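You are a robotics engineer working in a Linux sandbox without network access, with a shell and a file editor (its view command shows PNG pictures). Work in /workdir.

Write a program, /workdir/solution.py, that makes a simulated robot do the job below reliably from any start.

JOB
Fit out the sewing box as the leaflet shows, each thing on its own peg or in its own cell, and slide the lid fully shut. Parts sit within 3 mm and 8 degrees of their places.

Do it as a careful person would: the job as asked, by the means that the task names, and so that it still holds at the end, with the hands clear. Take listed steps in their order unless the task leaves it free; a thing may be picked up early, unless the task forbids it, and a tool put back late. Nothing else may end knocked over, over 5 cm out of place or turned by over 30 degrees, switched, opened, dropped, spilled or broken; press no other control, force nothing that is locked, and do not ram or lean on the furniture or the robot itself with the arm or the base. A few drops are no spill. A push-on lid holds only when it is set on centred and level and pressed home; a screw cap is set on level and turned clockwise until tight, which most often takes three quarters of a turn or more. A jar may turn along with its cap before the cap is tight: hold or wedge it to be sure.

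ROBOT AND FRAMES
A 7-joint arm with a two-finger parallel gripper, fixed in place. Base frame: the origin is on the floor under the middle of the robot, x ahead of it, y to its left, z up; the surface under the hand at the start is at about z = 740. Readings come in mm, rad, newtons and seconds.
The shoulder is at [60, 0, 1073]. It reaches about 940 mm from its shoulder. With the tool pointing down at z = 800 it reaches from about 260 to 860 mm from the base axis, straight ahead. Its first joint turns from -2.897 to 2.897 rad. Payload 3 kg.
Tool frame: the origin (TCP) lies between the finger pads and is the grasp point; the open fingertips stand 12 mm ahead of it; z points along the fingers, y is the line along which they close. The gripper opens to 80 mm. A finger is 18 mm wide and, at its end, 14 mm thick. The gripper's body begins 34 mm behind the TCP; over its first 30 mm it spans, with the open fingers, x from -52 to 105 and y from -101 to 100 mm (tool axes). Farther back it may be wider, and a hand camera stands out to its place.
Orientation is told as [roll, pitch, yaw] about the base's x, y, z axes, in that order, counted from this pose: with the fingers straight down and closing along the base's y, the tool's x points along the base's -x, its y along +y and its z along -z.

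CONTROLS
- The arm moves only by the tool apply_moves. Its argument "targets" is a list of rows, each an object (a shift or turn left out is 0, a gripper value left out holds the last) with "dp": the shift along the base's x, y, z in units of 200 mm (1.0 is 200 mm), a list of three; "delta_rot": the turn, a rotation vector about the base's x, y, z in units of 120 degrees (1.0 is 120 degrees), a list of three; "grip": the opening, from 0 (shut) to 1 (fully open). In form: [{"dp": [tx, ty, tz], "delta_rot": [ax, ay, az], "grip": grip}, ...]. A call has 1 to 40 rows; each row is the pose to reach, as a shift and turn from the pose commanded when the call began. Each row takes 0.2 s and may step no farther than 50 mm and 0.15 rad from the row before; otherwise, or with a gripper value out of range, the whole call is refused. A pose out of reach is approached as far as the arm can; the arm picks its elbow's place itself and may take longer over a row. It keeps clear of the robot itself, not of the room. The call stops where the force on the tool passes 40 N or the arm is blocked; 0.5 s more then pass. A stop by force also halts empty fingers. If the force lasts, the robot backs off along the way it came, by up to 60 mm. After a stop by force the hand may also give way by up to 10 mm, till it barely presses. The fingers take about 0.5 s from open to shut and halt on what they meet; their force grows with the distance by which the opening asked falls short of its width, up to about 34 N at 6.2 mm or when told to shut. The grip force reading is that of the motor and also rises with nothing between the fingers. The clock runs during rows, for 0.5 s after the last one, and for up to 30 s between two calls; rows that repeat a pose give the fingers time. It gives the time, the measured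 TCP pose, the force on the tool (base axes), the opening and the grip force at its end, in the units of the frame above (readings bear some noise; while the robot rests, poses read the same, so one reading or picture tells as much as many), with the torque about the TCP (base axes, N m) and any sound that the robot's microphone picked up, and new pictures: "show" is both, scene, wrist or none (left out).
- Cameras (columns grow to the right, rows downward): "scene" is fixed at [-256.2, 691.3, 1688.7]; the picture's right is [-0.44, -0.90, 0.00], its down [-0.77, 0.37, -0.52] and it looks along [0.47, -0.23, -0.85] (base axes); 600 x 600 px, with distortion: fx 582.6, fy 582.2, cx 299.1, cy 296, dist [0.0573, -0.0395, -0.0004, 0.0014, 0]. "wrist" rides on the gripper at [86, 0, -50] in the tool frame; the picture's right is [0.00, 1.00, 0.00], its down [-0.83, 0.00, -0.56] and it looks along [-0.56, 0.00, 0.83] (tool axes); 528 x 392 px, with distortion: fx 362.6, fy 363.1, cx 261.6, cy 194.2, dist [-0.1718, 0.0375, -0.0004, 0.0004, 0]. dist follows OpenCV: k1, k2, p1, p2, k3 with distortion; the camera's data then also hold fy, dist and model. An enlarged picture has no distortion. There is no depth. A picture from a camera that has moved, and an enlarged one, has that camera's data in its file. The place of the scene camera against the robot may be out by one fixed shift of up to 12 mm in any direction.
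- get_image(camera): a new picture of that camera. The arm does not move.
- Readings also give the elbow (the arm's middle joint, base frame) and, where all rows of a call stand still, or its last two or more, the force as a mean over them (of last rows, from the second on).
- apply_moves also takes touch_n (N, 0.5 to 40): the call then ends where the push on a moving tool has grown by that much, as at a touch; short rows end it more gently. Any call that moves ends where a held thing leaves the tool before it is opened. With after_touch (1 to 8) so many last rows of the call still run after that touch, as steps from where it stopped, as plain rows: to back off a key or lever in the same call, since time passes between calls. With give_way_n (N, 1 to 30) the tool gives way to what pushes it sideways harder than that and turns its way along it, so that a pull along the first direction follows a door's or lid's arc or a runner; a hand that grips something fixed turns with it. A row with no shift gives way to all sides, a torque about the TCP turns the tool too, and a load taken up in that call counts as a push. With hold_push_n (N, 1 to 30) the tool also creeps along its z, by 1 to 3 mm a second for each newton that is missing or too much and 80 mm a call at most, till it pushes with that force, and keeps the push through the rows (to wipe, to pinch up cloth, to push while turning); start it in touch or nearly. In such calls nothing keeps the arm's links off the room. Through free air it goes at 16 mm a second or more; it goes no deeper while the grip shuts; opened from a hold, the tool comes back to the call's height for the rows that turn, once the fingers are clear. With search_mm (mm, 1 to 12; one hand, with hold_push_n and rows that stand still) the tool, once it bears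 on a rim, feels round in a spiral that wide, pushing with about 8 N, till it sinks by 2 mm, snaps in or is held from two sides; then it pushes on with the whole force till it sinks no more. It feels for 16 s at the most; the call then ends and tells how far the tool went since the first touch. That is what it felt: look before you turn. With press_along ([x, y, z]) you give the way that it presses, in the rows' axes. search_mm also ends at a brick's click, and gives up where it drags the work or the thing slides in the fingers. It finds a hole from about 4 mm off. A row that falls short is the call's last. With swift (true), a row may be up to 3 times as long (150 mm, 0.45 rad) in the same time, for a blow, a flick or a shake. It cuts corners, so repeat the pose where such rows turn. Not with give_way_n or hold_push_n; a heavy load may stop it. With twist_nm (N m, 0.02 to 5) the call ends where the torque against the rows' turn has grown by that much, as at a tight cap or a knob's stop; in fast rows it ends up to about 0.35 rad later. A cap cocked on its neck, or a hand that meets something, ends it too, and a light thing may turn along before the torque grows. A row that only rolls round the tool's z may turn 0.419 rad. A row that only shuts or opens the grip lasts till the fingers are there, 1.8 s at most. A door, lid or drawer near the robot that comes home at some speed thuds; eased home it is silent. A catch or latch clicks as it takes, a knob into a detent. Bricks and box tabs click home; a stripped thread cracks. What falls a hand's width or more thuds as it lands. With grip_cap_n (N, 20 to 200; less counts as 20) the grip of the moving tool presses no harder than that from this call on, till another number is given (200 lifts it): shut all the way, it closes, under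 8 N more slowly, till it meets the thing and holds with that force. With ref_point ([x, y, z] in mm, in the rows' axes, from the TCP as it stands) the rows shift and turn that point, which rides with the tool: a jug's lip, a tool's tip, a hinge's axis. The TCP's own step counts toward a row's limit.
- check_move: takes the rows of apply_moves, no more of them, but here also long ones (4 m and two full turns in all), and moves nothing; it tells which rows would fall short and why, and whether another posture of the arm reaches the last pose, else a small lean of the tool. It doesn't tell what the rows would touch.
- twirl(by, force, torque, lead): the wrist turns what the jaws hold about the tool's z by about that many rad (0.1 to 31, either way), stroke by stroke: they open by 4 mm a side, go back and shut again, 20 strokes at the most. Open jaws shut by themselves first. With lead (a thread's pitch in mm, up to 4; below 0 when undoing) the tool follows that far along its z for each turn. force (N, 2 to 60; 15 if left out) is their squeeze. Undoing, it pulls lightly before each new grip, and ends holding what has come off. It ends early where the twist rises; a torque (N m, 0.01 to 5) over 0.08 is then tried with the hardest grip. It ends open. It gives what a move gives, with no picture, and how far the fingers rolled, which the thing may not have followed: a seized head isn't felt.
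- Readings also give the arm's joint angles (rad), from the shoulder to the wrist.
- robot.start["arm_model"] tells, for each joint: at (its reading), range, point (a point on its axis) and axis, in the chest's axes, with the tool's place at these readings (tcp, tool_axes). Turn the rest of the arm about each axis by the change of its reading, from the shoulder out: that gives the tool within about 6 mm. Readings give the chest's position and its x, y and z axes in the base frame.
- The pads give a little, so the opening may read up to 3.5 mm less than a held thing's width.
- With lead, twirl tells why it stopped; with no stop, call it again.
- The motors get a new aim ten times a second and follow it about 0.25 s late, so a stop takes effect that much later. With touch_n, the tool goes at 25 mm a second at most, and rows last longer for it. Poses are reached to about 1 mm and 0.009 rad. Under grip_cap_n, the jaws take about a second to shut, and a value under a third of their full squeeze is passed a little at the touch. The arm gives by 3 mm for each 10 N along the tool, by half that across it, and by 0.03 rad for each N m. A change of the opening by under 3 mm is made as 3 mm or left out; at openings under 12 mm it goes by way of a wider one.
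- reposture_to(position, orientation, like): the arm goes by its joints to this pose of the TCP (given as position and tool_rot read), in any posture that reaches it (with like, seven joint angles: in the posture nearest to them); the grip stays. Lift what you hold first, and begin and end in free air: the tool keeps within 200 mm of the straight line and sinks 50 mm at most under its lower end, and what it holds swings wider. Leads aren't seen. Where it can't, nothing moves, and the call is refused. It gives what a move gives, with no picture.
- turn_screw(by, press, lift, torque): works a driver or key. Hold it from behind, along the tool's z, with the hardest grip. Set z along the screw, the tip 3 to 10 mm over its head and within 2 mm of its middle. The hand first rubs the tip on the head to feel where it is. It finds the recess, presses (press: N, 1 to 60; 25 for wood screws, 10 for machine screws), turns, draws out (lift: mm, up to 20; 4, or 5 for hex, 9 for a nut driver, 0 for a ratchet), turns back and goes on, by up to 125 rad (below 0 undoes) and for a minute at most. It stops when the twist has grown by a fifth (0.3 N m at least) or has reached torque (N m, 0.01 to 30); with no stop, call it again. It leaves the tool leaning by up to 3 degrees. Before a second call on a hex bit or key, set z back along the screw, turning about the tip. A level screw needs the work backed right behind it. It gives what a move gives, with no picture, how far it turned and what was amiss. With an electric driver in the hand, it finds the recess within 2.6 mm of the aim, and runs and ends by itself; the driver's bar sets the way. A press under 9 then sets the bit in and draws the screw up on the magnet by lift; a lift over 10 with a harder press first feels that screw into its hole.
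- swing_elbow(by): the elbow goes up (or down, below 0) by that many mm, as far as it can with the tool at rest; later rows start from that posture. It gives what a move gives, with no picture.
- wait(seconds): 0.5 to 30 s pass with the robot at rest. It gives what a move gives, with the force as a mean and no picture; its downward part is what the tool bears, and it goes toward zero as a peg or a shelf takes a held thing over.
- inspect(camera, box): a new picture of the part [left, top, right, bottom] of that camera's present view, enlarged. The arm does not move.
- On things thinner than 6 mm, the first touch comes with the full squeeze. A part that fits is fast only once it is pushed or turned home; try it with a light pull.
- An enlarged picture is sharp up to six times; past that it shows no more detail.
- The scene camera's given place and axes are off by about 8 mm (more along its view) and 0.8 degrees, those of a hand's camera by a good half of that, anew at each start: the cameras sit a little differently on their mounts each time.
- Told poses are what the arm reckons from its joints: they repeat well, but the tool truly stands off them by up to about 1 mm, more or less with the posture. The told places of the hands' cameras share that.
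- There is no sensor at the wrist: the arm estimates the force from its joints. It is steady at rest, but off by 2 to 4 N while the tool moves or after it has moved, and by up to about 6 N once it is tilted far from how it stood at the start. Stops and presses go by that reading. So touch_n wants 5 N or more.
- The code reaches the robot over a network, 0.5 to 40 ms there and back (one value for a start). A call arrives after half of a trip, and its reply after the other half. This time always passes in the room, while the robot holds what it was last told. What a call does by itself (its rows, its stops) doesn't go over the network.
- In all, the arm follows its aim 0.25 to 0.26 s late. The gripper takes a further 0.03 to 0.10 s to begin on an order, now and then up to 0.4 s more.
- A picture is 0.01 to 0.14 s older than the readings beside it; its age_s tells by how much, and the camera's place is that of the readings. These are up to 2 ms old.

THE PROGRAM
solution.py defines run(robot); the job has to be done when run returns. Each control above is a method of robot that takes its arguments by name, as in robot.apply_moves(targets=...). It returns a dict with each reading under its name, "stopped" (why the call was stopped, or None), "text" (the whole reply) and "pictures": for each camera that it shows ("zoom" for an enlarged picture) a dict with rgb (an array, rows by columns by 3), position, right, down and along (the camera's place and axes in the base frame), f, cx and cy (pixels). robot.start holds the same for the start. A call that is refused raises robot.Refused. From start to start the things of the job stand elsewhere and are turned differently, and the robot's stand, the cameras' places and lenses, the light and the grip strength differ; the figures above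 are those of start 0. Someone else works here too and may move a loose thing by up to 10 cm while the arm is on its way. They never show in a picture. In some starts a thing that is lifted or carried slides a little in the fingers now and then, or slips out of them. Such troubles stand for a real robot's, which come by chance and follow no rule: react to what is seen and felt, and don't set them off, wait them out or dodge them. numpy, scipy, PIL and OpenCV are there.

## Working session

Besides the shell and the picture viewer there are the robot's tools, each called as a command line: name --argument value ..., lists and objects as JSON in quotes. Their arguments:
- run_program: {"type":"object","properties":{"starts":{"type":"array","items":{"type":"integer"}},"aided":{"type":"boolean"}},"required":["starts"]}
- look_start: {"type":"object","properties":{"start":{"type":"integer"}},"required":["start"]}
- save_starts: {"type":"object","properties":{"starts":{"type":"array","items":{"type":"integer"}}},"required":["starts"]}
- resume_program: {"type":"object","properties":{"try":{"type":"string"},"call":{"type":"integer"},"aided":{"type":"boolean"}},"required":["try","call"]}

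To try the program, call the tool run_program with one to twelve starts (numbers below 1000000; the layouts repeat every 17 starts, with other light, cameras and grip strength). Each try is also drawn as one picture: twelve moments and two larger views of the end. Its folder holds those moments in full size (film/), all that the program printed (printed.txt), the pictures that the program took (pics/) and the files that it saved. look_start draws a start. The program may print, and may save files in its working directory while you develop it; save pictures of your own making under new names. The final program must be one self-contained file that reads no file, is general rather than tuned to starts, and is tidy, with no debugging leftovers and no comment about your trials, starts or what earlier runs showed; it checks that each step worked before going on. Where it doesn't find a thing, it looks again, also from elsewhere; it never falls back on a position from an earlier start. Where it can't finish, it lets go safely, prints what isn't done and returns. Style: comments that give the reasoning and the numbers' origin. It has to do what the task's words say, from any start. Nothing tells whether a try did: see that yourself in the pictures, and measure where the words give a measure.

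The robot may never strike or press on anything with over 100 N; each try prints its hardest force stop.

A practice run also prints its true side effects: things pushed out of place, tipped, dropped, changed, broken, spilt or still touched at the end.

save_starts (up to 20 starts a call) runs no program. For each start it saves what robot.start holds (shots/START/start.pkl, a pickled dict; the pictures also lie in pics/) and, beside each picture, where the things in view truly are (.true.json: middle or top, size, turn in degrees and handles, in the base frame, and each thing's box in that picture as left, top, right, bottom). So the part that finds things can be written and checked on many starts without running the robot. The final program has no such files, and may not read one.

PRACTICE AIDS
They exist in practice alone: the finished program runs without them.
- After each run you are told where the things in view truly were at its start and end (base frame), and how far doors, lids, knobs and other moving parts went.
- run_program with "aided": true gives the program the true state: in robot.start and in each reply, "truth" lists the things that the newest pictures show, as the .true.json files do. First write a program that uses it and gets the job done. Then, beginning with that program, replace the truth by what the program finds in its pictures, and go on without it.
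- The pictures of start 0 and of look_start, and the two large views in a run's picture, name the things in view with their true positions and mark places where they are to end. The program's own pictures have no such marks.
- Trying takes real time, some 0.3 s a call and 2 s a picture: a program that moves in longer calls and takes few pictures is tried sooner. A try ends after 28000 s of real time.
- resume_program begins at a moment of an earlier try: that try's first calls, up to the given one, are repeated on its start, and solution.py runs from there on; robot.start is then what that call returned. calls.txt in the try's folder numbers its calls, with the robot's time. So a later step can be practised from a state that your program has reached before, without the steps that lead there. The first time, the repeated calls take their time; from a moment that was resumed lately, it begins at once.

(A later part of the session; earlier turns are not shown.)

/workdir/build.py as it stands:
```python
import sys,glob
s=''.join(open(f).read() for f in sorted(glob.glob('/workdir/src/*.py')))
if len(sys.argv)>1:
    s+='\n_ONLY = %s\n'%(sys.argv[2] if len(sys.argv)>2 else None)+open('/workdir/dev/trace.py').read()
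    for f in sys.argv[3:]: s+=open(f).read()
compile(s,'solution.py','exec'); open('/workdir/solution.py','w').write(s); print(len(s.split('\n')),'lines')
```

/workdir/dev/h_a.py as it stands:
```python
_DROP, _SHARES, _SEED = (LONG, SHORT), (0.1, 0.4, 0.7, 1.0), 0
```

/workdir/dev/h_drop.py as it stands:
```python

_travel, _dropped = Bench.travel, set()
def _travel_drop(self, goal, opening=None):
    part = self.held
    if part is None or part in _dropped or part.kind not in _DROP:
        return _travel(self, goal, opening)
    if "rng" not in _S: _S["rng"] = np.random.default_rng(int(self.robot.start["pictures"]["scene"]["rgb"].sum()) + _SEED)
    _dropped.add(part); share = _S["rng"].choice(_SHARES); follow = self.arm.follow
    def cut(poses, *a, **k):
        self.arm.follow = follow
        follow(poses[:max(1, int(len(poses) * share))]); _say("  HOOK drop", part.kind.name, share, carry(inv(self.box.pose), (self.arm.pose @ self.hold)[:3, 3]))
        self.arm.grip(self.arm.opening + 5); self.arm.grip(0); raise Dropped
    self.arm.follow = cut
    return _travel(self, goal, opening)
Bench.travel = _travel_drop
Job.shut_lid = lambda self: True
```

```bash
cd /workdir && for d in 35 43 50; do grep -B2 -A6 "search roam" runs/034_start$d/trace.txt | sed 's/  */ /g' | cut -c1-170; echo; done; grep -h "locate thimble\|plan\|make_room" runs/029_start63/trace.txt 2>/dev/null | head; cat runs/029_start63/printed.txt
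```

```text
[303s p52] locate green reel fit0.68 [353.2 222.8 9.1] tilt 0 yaw 0 | est-true [ 0.4 -0.8 -0.7] tilt 0 yaw -94.0
[303s p52] plan final=True cost 20.1 grip 2.8 w 25.9 rooms [5. 7.8] (tilt 11 spin 33 r 822) (tilt 7 spin -38 r 606)
[303s p52] search roam 0 cost 6.7 w 25.4 least 9.9 way [0. 0. 0.] (tilt 14 spin 53 r 821)
[319s p53] grasp False opening 40.0
[331s p57] locate green reel fit0.00 find find0.65 fit0.54 [390.1 156.1 9. ] tilt 0 yaw 0 | est-true [ 0.7 -0.2 -0.8] tilt 0 yaw -94.0
[331s p57] plan final=True cost 4.9 grip 0.4 w 25.9 rooms [8.1 7.7] (tilt 7 spin 67 r 774) (tilt 7 spin -53 r 609)
[345s p58] grasp True opening 24.8
[352s p59] hold 0.51 moved [-0.7 0. -0.2] turned [-0.5 0.2 -0.1] w 24.8 | est-true [ 0.2 -0.6 -0.7] tilt 1 yaw 177.0
[357s p59] let go off home [-0. 0.1 17.7] force [-0.2, -0.7, 2.5] q [-7 7 44]

[364s p63] locate thimble fit0.01 find find0.41,0.22,0.22 fit0.43 [177.5 -22.9 7.6] tilt 93 yaw 140 | est-true [-1.4 0.1 -1.7] tilt 94 yaw -40.0
[364s p63] plan final=False cost 20.5 grip 4.5 w 16.5 rooms [1.5 7.1] (tilt 8 spin -34 r 641) (tilt 0 spin -69 r 544)
[364s p63] search roam 0 cost 1.6 w 22.0 least 8.8 way [0. 0. 0.] (tilt 2 spin 27 r 640)
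[391s p64] grasp True opening 23.2
[397s p65] hold 0.61 moved [0.1 0.1 0.2] turned [-0. -0. -0.1] w 23.2 | est-true [-0. 0.4 -1.6] tilt 92 yaw -151.0
[401s p65] let go off home [ 199.4 -192.1 -20. ] force [-2.3, 0.3, 0.6] q [-3 4 23]
[409s p67] locate thimble fit0.48 find0.42 [ 283. -150. 8.8] tilt 93 yaw 29 | est-true [-1.7 -0.4 -0.7] tilt 94 yaw -151.0
[409s p67] plan final=False cost 16.5 grip 0.4 w 16.5 rooms [1.5 4.9] (tilt 48 spin -130 r 543) (tilt 30 spin 36 r 543)
[423s p68] grasp True opening 15.4

[262s p46] locate orange reel fit0.59 find0.59 [218. 142. 3.5] tilt 90 yaw 135 | est-true [-1. -1.2 0.1] tilt 90 yaw -45.0
[262s p46] plan final=False cost 64.7 grip 6.0 w 34 rooms [ 1.1 10. ] (tilt 22 spin 58 r 843) (tilt 0 spin 11 r 631)
[262s p46] search roam 0 cost 9.8 w 40.7 least 16.3 way [0. 0. 0.] (tilt 43 spin 88 r 845)
[280s p47] grasp True opening 40.1
[288s p48] hold 0.60 moved [-0. -0.1 0.1] turned [0.1 0.2 0.1] w 40.1 | est-true [-0.1 -0.6 -0.1] tilt 114 yaw 171.0
[292s p48] let go off home [ 256.3 -120.5 -1.8] force [0.9, 0.5, -1.0] q [-23 27 35]
[299s p50] locate orange reel fit0.33 find0.62 [212.2 -73.7 12.6] tilt 90 yaw -25 | est-true [-0.6 -1.7 0.5] tilt 90 yaw 155.0
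[299s p50] plan final=False cost 9.7 grip 1.5 w 25.9 rooms [6.3 7.4] (tilt 22 spin -15 r 629) (tilt 53 spin -106 r 626)
[308s p51] grasp True opening 25.3

Not done: the thimble is not seen in its place; the lid is not shut
```

```bash
cd /workdir && grep -n "thimble" runs/029_start63/*.txt runs/029_start63/*.json 2>/dev/null | cut -c1-200 | head -5; ls runs/029_start63 | head; python3 build.py dev "[0,1,2]" dev/h_drop.py dev/h_a.py
```

```text
runs/029_start63/printed.txt:1:Not done: the thimble is not seen in its place; the lid is not shut
calls.txt
film
film.png
pics
printed.txt
solution.py
2569 lines
```

run_program --starts '[18,23,24,29,37,46]' --aided true

```text
start 18: the program ran to its end; ended at 220 s after 117 calls; force stops 0; side effects: none; picture: runs/035_start18/film.png
truly, at the start (base frame, mm): walnut sewing box middle [390.0, 460.0, 778.0], turned -45.0 degrees; long divider middle [152.0, 644.0, 772.0], turned 45.0 degrees; short divider middle [186.0, 610.0, 772.0], turned 45.0 degrees; short divider middle [221.0, 575.0, 772.0], turned 45.0 degrees; pink silk reel middle [667.0, 254.0, 766.0], turned -7.0 degrees; orange silk reel middle [661.0, 353.0, 752.0], turned 123.0 degrees; green silk reel middle [796.0, 370.0, 757.0], turned -94.0 degrees; purple silk reel middle [503.0, 504.0, 757.0], turned -151.0 degrees; brass thimble middle [518.0, 311.0, 759.0], turned 33.0 degrees; bobbin block middle [146.0, 499.0, 763.0], turned 142.0 degrees; cream bobbin middle [327.0, 182.0, 755.0], turned -158.0 degrees; cream bobbin middle [235.0, 214.0, 746.0], turned -59.0 degrees; cream bobbin middle [454.0, 198.0, 755.0], turned 127.0 degrees; cream bobbin middle [447.0, 18.0, 755.0], turned -136.0 degrees; red pincushion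 middle [22.0, 598.0, 767.0], turned -75.0 degrees; round tape measure middle [471.0, 132.0, 758.0], turned 53.0 degrees
truly, at the end (base frame, mm): walnut sewing box middle [389.0, 461.0, 778.0], turned -45.0 degrees; long divider middle [398.0, 470.0, 771.0], turned -45.0 degrees; short divider middle [396.0, 415.0, 771.0], turned 45.0 degrees; short divider middle [344.0, 468.0, 771.0], turned -135.0 degrees; pink silk reel middle [667.0, 254.0, 766.0], turned -7.0 degrees; orange silk reel middle [661.0, 353.0, 752.0], turned 123.0 degrees; purple silk reel middle [503.0, 504.0, 757.0], turned -151.0 degrees; brass thimble middle [518.0, 311.0, 759.0], turned 33.0 degrees; bobbin block middle [146.0, 499.0, 763.0], turned 142.0 degrees; cream bobbin middle [327.0, 182.0, 755.0], turned -158.0 degrees; cream bobbin middle [235.0, 214.0, 746.0], turned -59.0 degrees; cream bobbin middle [454.0, 198.0, 755.0], turned 127.0 degrees; cream bobbin middle [447.0, 18.0, 755.0], turned -136.0 degrees; red pincushion middle [22.0, 597.0, 767.0], turned -75.0 degrees; round tape measure middle [471.0, 132.0, 758.0], turned 53.0 degrees; clear sliding lid middle [262.0, 329.0, 760.0], turned -45.0 degrees
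Done: all parts are in place and the lid is shut.

start 23: the program ran to its end; ended at 759 s after 333 calls; force stops 0; side effects: none; picture: runs/035_start23/film.png
truly, at the start (base frame, mm): walnut sewing box middle [460.0, 531.0, 778.0], turned -45.0 degrees; long divider middle [175.0, 781.0, 752.0], turned 6.0 degrees; short divider middle [257.0, 681.0, 772.0], turned 45.0 degrees; short divider middle [292.0, 646.0, 772.0], turned 45.0 degrees; pink silk reel middle [735.0, 451.0, 757.0], turned -24.0 degrees; orange silk reel middle [545.0, 621.0, 757.0], turned -156.0 degrees; green silk reel middle [596.0, 582.0, 757.0], turned 91.0 degrees; purple silk reel middle [813.0, 456.0, 757.0], turned -83.0 degrees; brass thimble middle [773.0, 315.0, 748.0], turned -100.0 degrees; bobbin block middle [146.0, 462.0, 763.0], turned -134.0 degrees; cream bobbin middle [530.0, 132.0, 755.0], turned -101.0 degrees; cream bobbin middle [479.0, 214.0, 755.0], turned -133.0 degrees; cream bobbin middle [380.0, 243.0, 755.0], turned -43.0 degrees; cream bobbin middle [455.0, 129.0, 749.0], turned -40.0 degrees; red pincushion middle [17.0, 721.0, 758.0], turned 11.0 degrees; round tape measure middle [586.0, 152.0, 758.0], turned 131.0 degrees
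truly, at the end (base frame, mm): walnut sewing box middle [460.0, 531.0, 778.0], turned -45.0 degrees; long divider middle [469.0, 540.0, 771.0], turned -45.0 degrees; short divider middle [467.0, 486.0, 771.0], turned 45.0 degrees; short divider middle [415.0, 538.0, 771.0], turned 45.0 degrees; pink silk reel middle [735.0, 451.0, 757.0], turned -24.0 degrees; orange silk reel middle [545.0, 621.0, 757.0], turned -156.0 degrees; green silk reel middle [596.0, 582.0, 757.0], turned 91.0 degrees; purple silk reel middle [813.0, 456.0, 757.0], turned -83.0 degrees; brass thimble middle [773.0, 316.0, 748.0], turned -101.0 degrees; bobbin block middle [146.0, 462.0, 763.0], turned -134.0 degrees; cream bobbin middle [530.0, 132.0, 755.0], turned -101.0 degrees; cream bobbin middle [479.0, 214.0, 755.0], turned -133.0 degrees; cream bobbin middle [380.0, 243.0, 755.0], turned -43.0 degrees; cream bobbin middle [455.0, 129.0, 749.0], turned -40.0 degrees; red pincushion middle [17.0, 721.0, 758.0], turned 11.0 degrees; round tape measure middle [586.0, 152.0, 758.0], turned 131.0 degrees
Done: all parts are in place and the lid is shut.

start 24: the program ran to its end; ended at 351 s after 166 calls; force stops 0; side effects: none; picture: runs/035_start24/film.png
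truly, at the start (base frame, mm): walnut sewing box middle [814.0, 121.0, 778.0], turned -93.0 degrees; long divider middle [786.0, 401.0, 766.0], turned -89.0 degrees; short divider middle [713.0, 400.0, 772.0], turned 0.0 degrees; short divider middle [713.0, 350.0, 772.0], turned 0.0 degrees; pink silk reel middle [899.0, -99.0, 757.0], turned 61.0 degrees; orange silk reel middle [800.0, -195.0, 766.0], turned -55.0 degrees; green silk reel middle [816.0, -56.0, 766.0], turned -139.0 degrees; purple silk reel middle [755.0, -71.0, 766.0], turned 156.0 degrees; brass thimble middle [862.0, -38.0, 750.0], turned 130.0 degrees; bobbin block middle [505.0, 357.0, 763.0], turned -14.0 degrees; cream bobbin middle [550.0, -218.0, 750.0], turned -154.0 degrees; cream bobbin middle [509.0, -93.0, 755.0], turned -137.0 degrees; cream bobbin middle [570.0, -102.0, 755.0], turned -87.0 degrees; cream bobbin middle [470.0, -3.0, 751.0], turned 39.0 degrees; red pincushion middle [645.0, 493.0, 767.0], turned -176.0 degrees; round tape measure middle [474.0, -153.0, 757.0], turned 168.0 degrees
truly, at the end (base frame, mm): walnut sewing box middle [814.0, 121.0, 778.0], turned -93.0 degrees; long divider middle [827.0, 121.0, 771.0], turned -93.0 degrees; short divider middle [790.0, 160.0, 771.0], turned -3.0 degrees; short divider middle [785.0, 86.0, 771.0], turned -3.0 degrees; orange silk reel middle [800.0, -195.0, 766.0], turned -55.0 degrees; green silk reel middle [816.0, -56.0, 766.0], turned -139.0 degrees; purple silk reel middle [755.0, -71.0, 766.0], turned 156.0 degrees; brass thimble middle [862.0, -38.0, 750.0], turned 130.0 degrees; bobbin block middle [505.0, 357.0, 763.0], turned -14.0 degrees; cream bobbin middle [550.0, -218.0, 750.0], turned -155.0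 degrees; cream bobbin middle [509.0, -93.0, 755.0], turned -137.0 degrees; cream bobbin middle [570.0, -102.0, 755.0], turned -87.0 degrees; cream bobbin middle [470.0, -3.0, 751.0], turned 39.0 degrees; red pincushion middle [645.0, 493.0, 767.0], turned -176.0 degrees; round tape measure middle [474.0, -153.0, 757.0], turned 168.0 degrees; clear sliding lid middle [568.0, 148.0, 760.0], turned -90.0 degrees
Done: all parts are in place and the lid is shut.

start 29: the program ran to its end; ended at 402 s after 197 calls; force stops 0; side effects: none; picture: runs/035_start29/film.png
truly, at the start (base frame, mm): walnut sewing box middle [496.0, 496.0, 778.0], turned -45.0 degrees; long divider middle [228.0, 758.0, 764.0], turned 177.0 degrees; short divider middle [292.0, 646.0, 772.0], turned 45.0 degrees; short divider middle [327.0, 610.0, 772.0], turned 45.0 degrees; pink silk reel middle [636.0, 333.0, 766.0], turned 134.0 degrees; orange silk reel middle [671.0, 436.0, 766.0], turned -87.0 degrees; green silk reel middle [587.0, 380.0, 766.0], turned -47.0 degrees; purple silk reel middle [787.0, 429.0, 757.0], turned -81.0 degrees; brass thimble middle [834.0, 271.0, 750.0], turned 111.0 degrees; bobbin block middle [257.0, 541.0, 763.0], turned -47.0 degrees; cream bobbin middle [593.0, 124.0, 755.0], turned 151.0 degrees; cream bobbin middle [513.0, 303.0, 755.0], turned -3.0 degrees; cream bobbin middle [486.0, 172.0, 755.0], turned 88.0 degrees; cream bobbin middle [476.0, 252.0, 755.0], turned -19.0 degrees; red pincushion middle [131.0, 651.0, 765.0], turned 167.0 degrees; round tape measure middle [525.0, 99.0, 758.0], turned -126.0 degrees
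truly, at the end (base frame, mm): walnut sewing box middle [495.0, 496.0, 778.0], turned -45.0 degrees; long divider middle [503.0, 506.0, 771.0], turned -45.0 degrees; short divider middle [502.0, 451.0, 771.0], turned 46.0 degrees; short divider middle [449.0, 503.0, 771.0], turned 45.0 degrees; pink silk reel middle [636.0, 333.0, 766.0], turned 134.0 degrees; orange silk reel middle [671.0, 436.0, 766.0], turned -87.0 degrees; green silk reel middle [587.0, 380.0, 766.0], turned -47.0 degrees; purple silk reel middle [787.0, 429.0, 757.0], turned -81.0 degrees; brass thimble middle [834.0, 271.0, 750.0], turned 111.0 degrees; bobbin block middle [257.0, 541.0, 763.0], turned -47.0 degrees; cream bobbin middle [593.0, 124.0, 755.0], turned 151.0 degrees; cream bobbin middle [513.0, 303.0, 755.0], turned -3.0 degrees; cream bobbin middle [486.0, 172.0, 755.0], turned 88.0 degrees; cream bobbin middle [476.0, 252.0, 755.0], turned -19.0 degrees; red pincushion middle [131.0, 651.0, 765.0], turned 167.0 degrees; round tape measure middle [525.0, 99.0, 758.0], turned -126.0 degrees
Done: all parts are in place and the lid is shut.

start 37: the program ran to its end; ended at 2328 s after 660 calls; force stops 0; side effects: none; picture: runs/035_start37/film.png
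truly, at the start (base frame, mm): walnut sewing box middle [460.0, 531.0, 778.0], turned -45.0 degrees; long divider middle [223.0, 715.0, 772.0], turned 45.0 degrees; short divider middle [257.0, 681.0, 772.0], turned 45.0 degrees; short divider middle [292.0, 646.0, 772.0], turned 45.0 degrees; pink silk reel middle [588.0, 574.0, 757.0], turned 151.0 degrees; orange silk reel middle [720.0, 455.0, 757.0], turned -47.0 degrees; green silk reel middle [787.0, 360.0, 757.0], turned -32.0 degrees; purple silk reel middle [551.0, 620.0, 752.0], turned -37.0 degrees; brass thimble middle [703.0, 373.0, 759.0], turned -127.0 degrees; bobbin block middle [171.0, 512.0, 763.0], turned 73.0 degrees; cream bobbin middle [483.0, 250.0, 755.0], turned 127.0 degrees; cream bobbin middle [550.0, 356.0, 755.0], turned -53.0 degrees; cream bobbin middle [503.0, 302.0, 755.0], turned 71.0 degrees; cream bobbin middle [439.0, 227.0, 755.0], turned -16.0 degrees; red pincushion middle [116.0, 752.0, 758.0], turned -29.0 degrees; round tape measure middle [573.0, 160.0, 758.0], turned 164.0 degrees
truly, at the end (base frame, mm): walnut sewing box middle [460.0, 524.0, 778.0], turned -45.0 degrees; long divider middle [469.0, 532.0, 771.0], turned -45.0 degrees; short divider middle [338.0, 613.0, 751.0], turned 44.0 degrees; short divider middle [467.0, 478.0, 771.0], turned 45.0 degrees; pink silk reel middle [588.0, 574.0, 757.0], turned 151.0 degrees; orange silk reel middle [720.0, 455.0, 757.0], turned -47.0 degrees; purple silk reel middle [551.0, 620.0, 752.0], turned -37.0 degrees; brass thimble middle [703.0, 373.0, 759.0], turned -127.0 degrees; bobbin block middle [171.0, 512.0, 763.0], turned 73.0 degrees; cream bobbin middle [483.0, 250.0, 755.0], turned 127.0 degrees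; cream bobbin middle [550.0, 356.0, 755.0], turned -53.0 degrees; cream bobbin middle [503.0, 302.0, 755.0], turned 71.0 degrees; cream bobbin middle [439.0, 227.0, 755.0], turned -15.0 degrees; red pincushion middle [116.0, 752.0, 758.0], turned -29.0 degrees; round tape measure middle [573.0, 160.0, 758.0], turned 164.0 degrees; clear sliding lid middle [333.0, 400.0, 760.0], turned -45.0 degrees
Not done: the short divider is not seen in its place; the lid is not shut

start 46: the program ran to its end; ended at 302 s after 155 calls; force stops 0; side effects: none; picture: runs/035_start46/film.png
truly, at the start (base frame, mm): walnut sewing box middle [496.0, 496.0, 778.0], turned -45.0 degrees; long divider middle [228.0, 758.0, 764.0], turned 177.0 degrees; short divider middle [292.0, 646.0, 772.0], turned 45.0 degrees; short divider middle [327.0, 610.0, 772.0], turned 45.0 degrees; pink silk reel middle [636.0, 333.0, 766.0], turned 134.0 degrees; orange silk reel middle [671.0, 436.0, 766.0], turned -87.0 degrees; green silk reel middle [587.0, 380.0, 766.0], turned -47.0 degrees; purple silk reel middle [787.0, 429.0, 757.0], turned -81.0 degrees; brass thimble middle [834.0, 271.0, 750.0], turned 111.0 degrees; bobbin block middle [257.0, 541.0, 763.0], turned -47.0 degrees; cream bobbin middle [593.0, 124.0, 755.0], turned 151.0 degrees; cream bobbin middle [513.0, 303.0, 755.0], turned -3.0 degrees; cream bobbin middle [486.0, 172.0, 755.0], turned 88.0 degrees; cream bobbin middle [476.0, 252.0, 755.0], turned -19.0 degrees; red pincushion middle [131.0, 651.0, 765.0], turned 167.0 degrees; round tape measure middle [525.0, 99.0, 758.0], turned -126.0 degrees
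truly, at the end (base frame, mm): walnut sewing box middle [495.0, 496.0, 778.0], turned -45.0 degrees; long divider middle [504.0, 505.0, 771.0], turned -45.0 degrees; short divider middle [450.0, 503.0, 771.0], turned 45.0 degrees; short divider middle [503.0, 451.0, 771.0], turned 45.0 degrees; pink silk reel middle [636.0, 333.0, 766.0], turned 134.0 degrees; orange silk reel middle [671.0, 436.0, 766.0], turned -87.0 degrees; green silk reel middle [587.0, 380.0, 766.0], turned -47.0 degrees; purple silk reel middle [787.0, 429.0, 757.0], turned -81.0 degrees; brass thimble middle [834.0, 271.0, 750.0], turned 111.0 degrees; bobbin block middle [257.0, 541.0, 763.0], turned -47.0 degrees; cream bobbin middle [593.0, 124.0, 755.0], turned 151.0 degrees; cream bobbin middle [513.0, 303.0, 755.0], turned -3.0 degrees; cream bobbin middle [486.0, 172.0, 755.0], turned 88.0 degrees; cream bobbin middle [476.0, 252.0, 755.0], turned -19.0 degrees; red pincushion middle [131.0, 651.0, 765.0], turned 167.0 degrees; round tape measure middle [525.0, 99.0, 758.0], turned -126.0 degrees
Done: all parts are in place and the lid is shut.
```

```bash
cd /workdir; python3 dev/dr.py '035_*' | cut -c1-330; sed 's/stopped in row \([0-9]*\): the force.*lies on the r/touch \1/; s/  */ /g; s/est-true/e/' runs/035_start37/trace.txt | cut -c1-150 | tail -n +9 | head -70
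```

```text
== 035_start18
p17 lon Llon[-206.7 -7. 31.4] 29/23 c15.2 G+ HOME
p28 sho HOME
p33 sho HOME
== 035_start23
p21 lon Llon[61.6 -51.5 63.9] 90/20 c12.8 G+ Llon[254.9 -58.1 18.] 0/60 c3.8 G+ HOME
p36 sho Lsho[-152.8 -36.8 3.2] 90/44 cinf S0:inf S15:23.4 D+ Lsho[-159.2 -35.4 3.7] 90/45 cinf S0:19.8 G- Lsho[-179.8 -65.7 3.6] 90/39 c25.1 G- Lsho[-179.5 -65.6 3.] 90/38 c32.0 G- Lsho[-179.4 -65.8 3.4] 90/38 c33.5 G- Lsho[-179.6 -65.9 3.4] 90/38 c24.5 G- Lsho[-179.8 -65.6 3.7] 90/39 c23.9 G-
p92 sho Lsho[-172.6 -38.7 17.1] 0/38 c0.6 G+ HOME
== 035_start24
p21 lon Llon[-70.3 -3.9 61.6] 22/-92 c4.8 G+ HOME
p32 sho Lsho[-116.1 -57.5 77.1] 0/-2 c0.0 G+ HOME
p41 sho not Lsho[37.8 -26.6 46.9] 13/-3 c0.4 G+ HOME
== 035_start29
p17 lon Llon[-240.4 25.5 24.6] 57/60 c12.7 G+ Llon[250. -46.6 5.9] 90/-165 c16.3 G+ Llon[286.5 -58.6 17.9] 0/30 c3.3 G+ HOME
p38 sho Lsho[-169.9 -36.4 17.8] 0/45 c0.6 G+ HOME
p49 sho Lsho[-80.6 -22.6 22.5] 0/10 c1.7 G+ HOME
== 035_start37
p19 lon not Llon[5. 12.2 44.8] 12/-46 c0.7 G+ HOME
p32 sho Lsho[70.7 11. 29.1] 1/135! cinf S0:6.0 G- Lsho[70.2 10.8 26.9] 0/135! cinf S0:8.7 G- Lsho[70.2 10.8 26.8] 0/135! cinf S0:8.9 G- Lsho[70.3 11.4 25.] 0/135! cinf S0:11.0 G- Lsho[69.2 10.3 25.5] 0/135! cinf S0:11.3 G- Lsho[72. 11.3 26.7] 0/135! cinf S0:9.1 G-
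p125 sho Lsho[-181.7 -34.5 20.1] 90/-135 c16.1 G- Lsho[-181.6 -34.1 23.4] 0/-135 c0.0 G+ HOME
== 035_start46
p17 lon Llon[-243.8 27. 26.4] 79/-109 c17.3 G+ Llon[270.5 -58.6 17.9] 0/16 c2.1 G+ HOME
p32 sho HOME
p37 sho Lsho[-142.3 -35.5 18.] 0/44 c5.3 G+ HOME
[128s p25] locate long divider fit0.05 find0.47 fit0.49 [ 5. 12.2 44.8] tilt 12 yaw -46 | e [-0.4 -0.7 -0.1] tilt 12 yaw -46.0
[128s p25] plan final=True cost 0.7 grip 0.0 w 5 rooms [10. 6.1] (tilt 12 spin 36 r 679) (tilt 0 spin 37 r 679)
[137s p26] grasp True opening 4.2
[141s p27] hold 0.59 moved [-0.1 0.2 0.1] turned [0.3 0.2 0. ] w 4.2 | e [ 0.3 -0.7 0. ] tilt 1 yaw -45.0
[149s p27] let go off home [-0.3 0.5 -0.3] force [0.4, -0.6, 1.4] q [ 11 -12 41]
[156s p29] seat long divider fit0.56 find0.56 s0.56 HOME err 0.7 mm 0.2 deg [ 0.3 -0. -0.6] | e [ 0.2 -1. -0.6] tilt 0 yaw -45.0
[169s p31] locate short divider fit0.44 find0.45 [-249.6 -36.8 23.1] tilt 0 yaw 45 | e [ 0.5 -0.5 -0.6] tilt 0 yaw 45.0
[169s p31] plan final=True cost 0.0 grip 0.0 w 5 rooms [ 8.3 10. ] (tilt 0 spin -74 r 709) (tilt 0 spin -56 r 644)
[176s p32] grasp True opening 4.5
[179s p32] HOOK drop short divider 0.4 [-196. -34.1 71.7]
[181s p32] DROPPED off home [ -7. 160. 65.7] force [0.5, 0.5, -0.5] q [-4 4 47]
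[301s p61] locate short divider fit0.20 find0.26,0.17 find0.24,0.17,0.17 find0.46,0.18,0.13 fit0.32 find0.21,0.21,0.13 [70.7 11. 29.1] tilt 1 yaw 135 
[301s p61] plan final=True cost inf grip 0.6 w 5 rooms [0. 0.] (tilt 45 spin 45 r 669) (tilt 45 spin -57 r 635)
[301s p61] search roam 0 cost 6.0 w 9.1 least 2.1 way [0. 0. 0.] (tilt 12 spin 55 r 668)
[339s p62] grasp False opening 15.9
[344s p64] locate short divider fit0.38 find0.21,0.20,0.18 [70.2 10.8 26.9] tilt 0 yaw 135 | e [ 210.5 -144.7 5.9] tilt 90 yaw 45.0
[344s p64] plan final=True cost inf grip 0.6 w 5 rooms [0. 0.] (tilt 45 spin 44 r 669) (tilt 45 spin -57 r 635)
[344s p64] search roam 0 cost 8.7 w 10.6 least 2.1 way [0. 0. 0.] (tilt 23 spin 62 r 668)
[384s p65] grasp False opening 17.1
[390s p67] track box True 0.69 [459.2 529.5 748.2] -45.0
[390s p67] locate short divider fit0.36 find0.20,0.18,0.18 [70.2 10.8 26.8] tilt 0 yaw 135 | e [ 209.5 -145.6 5.9] tilt 90 yaw 45.0
[390s p67] plan final=True cost inf grip 0.6 w 5 rooms [0. 0.] (tilt 45 spin 44 r 668) (tilt 45 spin -57 r 634)
[390s p67] search roam 0 cost 8.9 w 12.4 least 2.2 way [0. 0. 0.] (tilt 22 spin 20 r 668)
[427s p68] grasp False opening 18.0
[432s p70] track box True 0.67 [458.1 528.8 748. ] -45.4
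[432s p70] locate short divider fit0.31 find0.37,0.29,0.25 [70.3 11.4 25. ] tilt 0 yaw 135 | e [ 208.7 -146.2 4. ] tilt 90 yaw 45.0
[432s p70] plan final=True cost inf grip 0.6 w 5 rooms [0. 0.] (tilt 45 spin 44 r 667) (tilt 45 spin -57 r 633)
[432s p70] search roam 0 cost 11.0 w 13.4 least 2.2 way [0. 0. 0.] (tilt 21 spin -111 r 666)
[463s p71] grasp False opening 19.5
[468s p73] locate short divider fit0.00 find0.39,0.28,0.25 [69.2 10.3 25.5] tilt 0 yaw 135 | e [ 207.3 -145.9 4.5] tilt 90 yaw 45.0
[468s p73] plan final=True cost inf grip 0.6 w 5 rooms [0. 0.] (tilt 45 spin 44 r 666) (tilt 45 spin -57 r 633)
[468s p73] search roam 0 cost 11.3 w 14.5 least 2.3 way [0. 0. 0.] (tilt 20 spin -109 r 665)
[507s p74] grasp False opening 20.1
[514s p76] locate short divider fit0.31 find0.27,0.22,0.20 [72. 11.3 26.7] tilt 0 yaw 135 | e [ 210. -147.6 5.7] tilt 90 yaw 45.0
[514s p76] plan final=True cost inf grip 0.6 w 5 rooms [0. 0.] (tilt 45 spin 44 r 666) (tilt 45 spin -57 r 633)
[514s p76] search roam 0 cost 9.1 w 10.5 least 2.1 way [0. 0. 0.] (tilt 14 spin 27 r 665)
[543s p77] grasp False opening 17.1
[550s p79] locate short divider fit0.35 find0.22,0.20,0.19 [71.7 11.3 26.6] tilt 0 yaw 135 | e [ 209.9 -147.5 5.4] tilt 90 yaw 45.0
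[550s p79] plan final=True cost inf grip 0.6 w 5 rooms [0. 0.] (tilt 45 spin 44 r 666) (tilt 45 spin -57 r 633)
[550s p79] search roam 0 cost 8.9 w 9.1 least 2.1 way [0. 0. 0.] (tilt 13 spin 31 r 665)
[586s p80] grasp False opening 15.0
[592s p82] locate short divider fit0.23 find0.19,0.19,0.18 [72.3 11.1 27.5] tilt 1 yaw 135 | e [ 211.2 -147.7 6.6] tilt 90 yaw 45.0
[592s p82] plan final=True cost inf grip 0.6 w 5 rooms [0. 0.] (tilt 45 spin 45 r 667) (tilt 45 spin -57 r 633)
[592s p82] search roam 0 cost 8.9 w 14.4 least 2.3 way [0. 0. 0.] (tilt 21 spin 75 r 666)
[592s p82] search roam 15 cost 7.3 w 5.2 least 2.0 way [ -9.9 -26. 0. ] (tilt 3 spin 43 r 667)
[634s p82] drag True short divider [-16.4 -7.4 0. ]
[690s p93] locate short divider find0.48 fit0.00 find0.35,0.20,0.15 fit0.11 find0.32,0.21,0.17 fit0.33 [ 1. 10.7 27. ] tilt 0 yaw 135 | e [160.3 -97.2
[690s p93] plan final=True cost inf grip 0.6 w 5 rooms [0. 0.] (tilt 45 spin 38 r 672) (tilt 45 spin -57 r 633)
[690s p93] search roam 0 cost 8.8 w 11.7 least 2.2 way [0. 0. 0.] (tilt 19 spin 15 r 673)
[690s p93] search roam 15 cost 6.2 w 5.1 least 2.0 way [ -4.2 -22.4 -0. ] (tilt 1 spin 37 r 673)
[732s p93] drag True short divider [-14.8 -10.2 0. ]
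[738s p95] locate short divider fit0.04 find0.27,0.21,0.13 find0.48,0.47,0.39 [ 5.1 10.3 26.5] tilt 0 yaw 135 | e [ 163. -100.4 5.5] tilt 90 yaw 45.0
[738s p95] plan final=True cost inf grip 0.6 w 5 rooms [0. 0.] (tilt 45 spin 38 r 671) (tilt 45 spin -57 r 633)
[738s p95] search roam 0 cost 10.2 w 11.7 least 2.2 way [0. 0. 0.] (tilt 17 spin 16 r 671)
[738s p95] search roam 15 cost 6.2 w 5.0 least 2.0 way [ -0.7 -22.4 -0. ] (tilt 3 spin 38 r 672)
[780s p95] drag True short divider [-13.1 -12.3 0. ]
[785s p97] locate short divider fit0.03 find0.48,0.19 [ 5.1 10.2 26.5] tilt 0 yaw 135 | e [ 163.1 -100.4 5.7] tilt 90 yaw 45.0
[785s p97] plan final=True cost inf grip 0.6 w 5 rooms [0. 0.] (tilt 45 spin 38 r 671) (tilt 45 spin -57 r 634)
[785s p97] search roam 0 cost 10.5 w 11.9 least 2.2 way [0. 0. 0.] (tilt 16 spin 15 r 672)
[785s p97] search roam 15 cost 6.2 w 5.1 least 2.0 way [ -2.7 -21.7 -0. ] (tilt 3 spin 37 r 672)
[826s p97] drag True short divider [-14.2 -11.1 0. ]
[983s p120] locate short divider find0.43,0.42,0.42 fit0.00 find0.16 find0.25,0.24,0.21 fit0.35 find0.26,0.19,0.17 [ 5. 10.7 26.7] tilt 0 yaw 135 | e 
[983s p120] plan final=True cost inf grip 0.6 w 5 rooms [0. 0.] (tilt 45 spin 38 r 672) (tilt 45 spin -57 r 634)
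[983s p120] search roam 0 cost 9.4 w 11.8 least 2.2 way [0. 0. 0.] (tilt 20 spin 15 r 673)
[983s p120] search roam 15 cost 6.4 w 5.1 least 2.0 way [ 4.9 -23. -0. ] (tilt 2 spin 38 r 673)
[1026s p120] drag True short divider [ -9.8 -15.1 0. ]
[1031s p122] locate short divider fit0.04 find0.48,0.19 [-4.5 9.9 26.7] tilt 0 yaw 135 | e [156. -93.9 5.8] tilt 90 yaw 45.0
[1031s p122] plan final=True cost inf grip 0.6 w 5 rooms [0. 0.] (tilt 45 spin 37 r 672) (tilt 45 spin -57 r 633)
[1031s p122] search roam 0 cost 10.5 w 12.9 least 2.2 way [0. 0. 0.] (tilt 17 spin 12 r 673)
[1031s p122] search roam 15 cost 6.2 w 5.2 least 2.0 way [ -6.1 -21.5 -0. ] (tilt 7 spin 37 r 673)
```

```bash
cd /workdir && sed 's/stopped in row \([0-9]*\): the force.*lies on the r/touch \1/; s/  */ /g; s/est-true/e/' runs/035_start23/trace.txt | cut -c1-170 | sed -n '/p36\]/,/p92\]/p' | grep -v "track box" | head -70; grep -n "core\b" src/b_shapes.py; grep -n "^[A-Z_, ]* = " src/b_shapes.py
```

```text
[239s p36] grasp True opening 4.3
[242s p36] HOOK drop short divider 0.4 [-172.7 -36.5 71.7]
[244s p36] DROPPED off home [ -8.9 135.5 65.7] force [-1.1, -2.0, 1.7] q [ 4 -4 45]
[261s p40] locate short divider fit0.04 find0.64 fit0.57 [-152.8 -36.8 3.2] tilt 90 yaw 44 | e [-0.2 1.6 0.4] tilt 90 yaw 45.0
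[261s p40] plan final=True cost inf grip 0.6 w 5 rooms [0. 0.] (tilt 91 spin -110 r 656) (tilt 45 spin -57 r 637)
[261s p40] search roam 0 cost inf w 71.9 least 25.8 way [0. 0. 0.] (tilt 29 spin -6 r 678)
[261s p40] search roam 15 cost 23.4 w 69.6 least 25.8 way [-9.5 -0.4 -0. ] (tilt 22 spin 55 r 677)
[296s p40] drag True short divider [-7. 6.4 0. ]
[302s p42] locate short divider fit0.51 find0.46 [-159.2 -35.4 3.7] tilt 90 yaw 45 | e [-0.8 2.1 1. ] tilt 90 yaw 44.0
[302s p42] plan final=True cost inf grip 0.6 w 5 rooms [0. 0.] (tilt 90 spin -111 r 659) (tilt 45 spin -57 r 637)
[302s p42] search roam 0 cost 19.8 w 66.3 least 25.2 way [0. 0. 0.] (tilt 31 spin 56 r 684)
[331s p43] grasp False opening 72.2
[347s p47] locate short divider fit0.02 find0.59,0.18 fit0.37 [-179.8 -65.7 3.6] tilt 90 yaw 39 | e [-0.8 1.2 0.8] tilt 90 yaw 39.0
[347s p47] plan final=False SLOT cost 25.1 grip 7.8 w 34.0 rooms [1.7 4.7] (tilt 46 spin 103 r 638) (tilt 45 spin 14 r 729)
[357s p48] STOP touch 15 [271.8, 601.0, 769.2] [-0.3, 0.0, 0.3] 40.0 []
[359s p48] grasp False opening 40.0
[367s p50] locate short divider fit0.35 find0.35,0.18 [-179.5 -65.6 3. ] tilt 90 yaw 38 | e [-0.5 1.1 0.2] tilt 90 yaw 39.0
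[367s p50] plan final=False SLOT cost 32.0 grip 7.8 w 34.0 rooms [1.2 4.7] (tilt 46 spin 103 r 638) (tilt 45 spin 14 r 729)
[381s p51] STOP touch 14 [272.7, 600.6, 769.8] [-0.5, -2.5, 0.3] 40.0 []
[383s p51] grasp False opening 40.0
[390s p53] locate short divider fit0.35 find0.37 [-179.4 -65.8 3.4] tilt 90 yaw 38 | e [-0.6 0.9 0.6] tilt 90 yaw 39.0
[390s p53] plan final=False SLOT cost 33.5 grip 7.8 w 34.0 rooms [1.6 4.7] (tilt 46 spin 103 r 638) (tilt 45 spin 14 r 729)
[405s p54] STOP touch 14 [272.2, 600.4, 769.0] [0.8, -1.6, 0.8] 40.0 []
[406s p54] grasp False opening 40.0
[414s p56] locate short divider fit0.37 find0.37 [-179.6 -65.9 3.4] tilt 90 yaw 38 | e [-0.8 1. 0.6] tilt 90 yaw 39.0
[414s p56] plan final=False cost 24.5 grip 7.8 w 34.0 rooms [1.5 1.2] (tilt 21 spin -77 r 642) (tilt 20 spin 16 r 584)
[425s p57] STOP touch 11 [275.0, 603.5, 775.7] [0.3, -0.9, 1.5] 40.0 []
[426s p57] grasp False opening 40.0
[434s p59] locate short divider fit0.37 find0.37 [-179.8 -65.6 3.7] tilt 90 yaw 39 | e [-0.7 1.3 0.9] tilt 90 yaw 39.0
[434s p59] plan final=False cost 23.9 grip 7.8 w 34.0 rooms [1.7 1.2] (tilt 21 spin 103 r 642) (tilt 20 spin -47 r 600)
[445s p60] STOP touch 11 [274.8, 603.9, 776.1] [-1.6, -0.3, 0.6] 40.0 []
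[447s p60] grasp False opening 40.0
[454s p62] locate short divider fit0.36 find0.36 [-179.5 -65.9 3.4] tilt 90 yaw 38 | e [-0.6 0.9 0.6] tilt 90 yaw 39.0
[454s p62] plan final=False cost 25.3 grip 8.5 w 34.0 rooms [1.2 1.2] (tilt 1 spin -78 r 630) (tilt 0 spin -33 r 557)
[467s p63] grasp True opening 32.9
[473s p64] hold 0.49 moved [-0.1 0.4 0.7] turned [ 0.1 0.7 -0.4] w 32.9 | e [-0.3 -0.2 -0.1] tilt 89 yaw 45.0
[478s p64] let go off home [ -59.8 -247.9 -18.7] force [-2.0, -1.4, 4.7] q [-33 46 31]
[485s p66] locate short divider fit0.64 [211. -86.2 3.6] tilt 90 yaw 44 | e [0.2 1.6 0.1] tilt 90 yaw 45.0
[485s p66] plan final=False cost 26.6 grip 8.1 w 34.0 rooms [1. 1.2] (tilt 1 spin -34 r 567) (tilt 0 spin -78 r 571)
[496s p67] grasp True opening 32.9
[501s p68] hold 0.51 moved [-0.1 0.3 0. ] turned [ 0. -0. -0.2] w 32.9 | e [-0.6 1.3 -0.8] tilt 89 yaw 0.0
[505s p68] let go off home [ -59.7 -262.8 -19.1] force [-1.0, -0.3, 2.7] q [-41 52 36]
[513s p70] locate short divider fit0.62 [226.1 -87.1 3.7] tilt 90 yaw -0 | e [0.4 1.3 0.3] tilt 90 yaw 0.0
[513s p70] plan final=False SLOT cost 20.6 grip 8.5 w 34.0 rooms [ 1.8 10. ] (tilt 39 spin -76 r 618) (tilt 50 spin 14 r 729)
[524s p71] grasp True opening 32.5
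[532s p72] hold 0.55 moved [ 0.3 -0.6 0.2] turned [0. 0.7 0. ] w 32.5 | e [ 0.9 0.9 -0.1] tilt 90 yaw 173.0
[532s p72] track divider holder False 0.00 [459.9 532.7 748.1] -45.0
[544s p74] locate divider holder fit0.20 find0.43 [-265.2 -37.4 8.8] tilt 0 yaw 129 
[548s p75] hold 0.58 moved [-0. -0.1 -0.1] turned [ 0.1 -0. -0.1] w 32.5 | e [ 1. 0.6 -0.5] tilt 90 yaw -57.0
[548s p75] track divider holder False 0.00 [459.9 532.7 748.1] -45.0
[554s p75] STOP touch 19 [223.4, 721.6, 841.7] [0.2, 1.2, 1.1] 32.5 []
[555s p76] hold 0.55 moved [ 0. -0. -0.] turned [ 0. -0.1 0.1] w 32.5 | e [ 0.8 0.2 -0. ] tilt 90 yaw 79.0
[555s p76] track divider holder False 0.00 [459.9 532.7 748.1] -45.0
[562s p78] locate divider holder fit0.45 find0.24 [-265.1 -37.8 8.7] tilt 0 yaw 129 
[567s p79] hold 0.56 moved [ 0. 0.1 -0. ] turned [ 0.1 -0.2 0. ] w 32.5 | e [ 0.8 0.4 -0.3] tilt 90 yaw 58.0
[567s p79] track divider holder False 0.00 [459.9 532.7 748.1] -45.0
[573s p79] let go off home [ -5.4 277.4 22.6] force [-0.1, 0.1, 4.1] q [20 65 32]
[581s p81] locate short divider fit0.38 find0.38 [-315.2 -32.7 46.4] tilt 90 yaw 129 | e [0.7 1.2 0.8] tilt 90 yaw -50.0
[581s p81] plan final=False cost 8.2 grip 0.0 w 5 rooms [10. 10.] (tilt 46 spin -88 r 740) (tilt 45 spin -76 r 580)
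[597s p82] grasp True opening 4.3
[605s p83] hold 0.81 moved [-0. 0.3 0.1] turned [0.1 0.1 0.2] w 4.3 | e [ 0.7 1. -0.4] tilt 180 yaw 0.0
[609s p83] let go off home [ -75.1 -262.5 -4.4] force [-2.4, 1.7, 4.8] q [-26 36 95]
[618s p85] locate short divider fit0.62 [ 224.8 -103.5 18. ] tilt 0 yaw -0 | e [-0.2 1.5 -0.5] tilt 180 yaw 0.0
[618s p85] plan final=True cost 0.0 grip 0.0 w 5 rooms [10. 10.] (tilt 0 spin -77 r 571) (tilt 0 spin -57 r 645)
[627s p86] grasp True opening 4.3
[632s p87] hold 0.40 moved [-0.2 0.1 -0. ] turned [ 0. -0.5 -0.1] w 4.3 | e [-0.6 1. -0.7] tilt 180 yaw 45.0
[640s p87] let go off home [-0.2 -0.2 -0.7] force [-1.5, -1.7, 4.3] q [-21 24 38]
[649s p89] seat short divider fit0.41 find0.41,0.24,0.21 s0.38 HOME err 1.1 mm 0.1 deg [ 0.2 -0.4 -1. ] | e [-0.5 1.1 -0.7] tilt 180 yaw 45.0
[662s p91] locate short divider fit0.03 find0.44 [-262.7 -44. 23.1] tilt 0 yaw 33 | e [-1.2 0.1 -0.4] tilt 0 yaw 33.0
[662s p91] plan final=True cost 0.0 grip 0.0 w 5 rooms [ 8.4 10. ] (tilt 0 spin -87 r 711) (tilt 0 spin -50 r 634)
88:    def core(self):
180:FLOOR, SILL, RIM = 6.0, 49.5, 59.0
181:PEG_XS, PEG_Y, POST_X, POST_SEAT, PEG_TOP = (-84, -42, 0, 42), 43.0, 84.0, 22.0, 33.7
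182:LONG_Y, SHORT_X, CELL_X, CELL_Y, DIVIDER_HEIGHT = 15.0, 37.0, 74.75, -27.5, 34.0
183:PINS, BLOCK_TOP, PIN_TOP = [(x, y) for y in (19, -19) for x in (-15.5, 15.5)], 17.0, 29.0
184:KNOB_X, LID_HALF, MOUTH_X, GROOVE_LENGTH = 48.0, 115.5, 118.0, 232.0
185:TABLE, BOARD_HALF, BOARD_HEIGHT = 740.0, (360.0, 185.0), 9.0
186:SLOT_XS, SLOT_FLOOR, SHORT_HALF, LONG_HALF = (-50, 0, 50), 6.0, 39.5, 109.5
```

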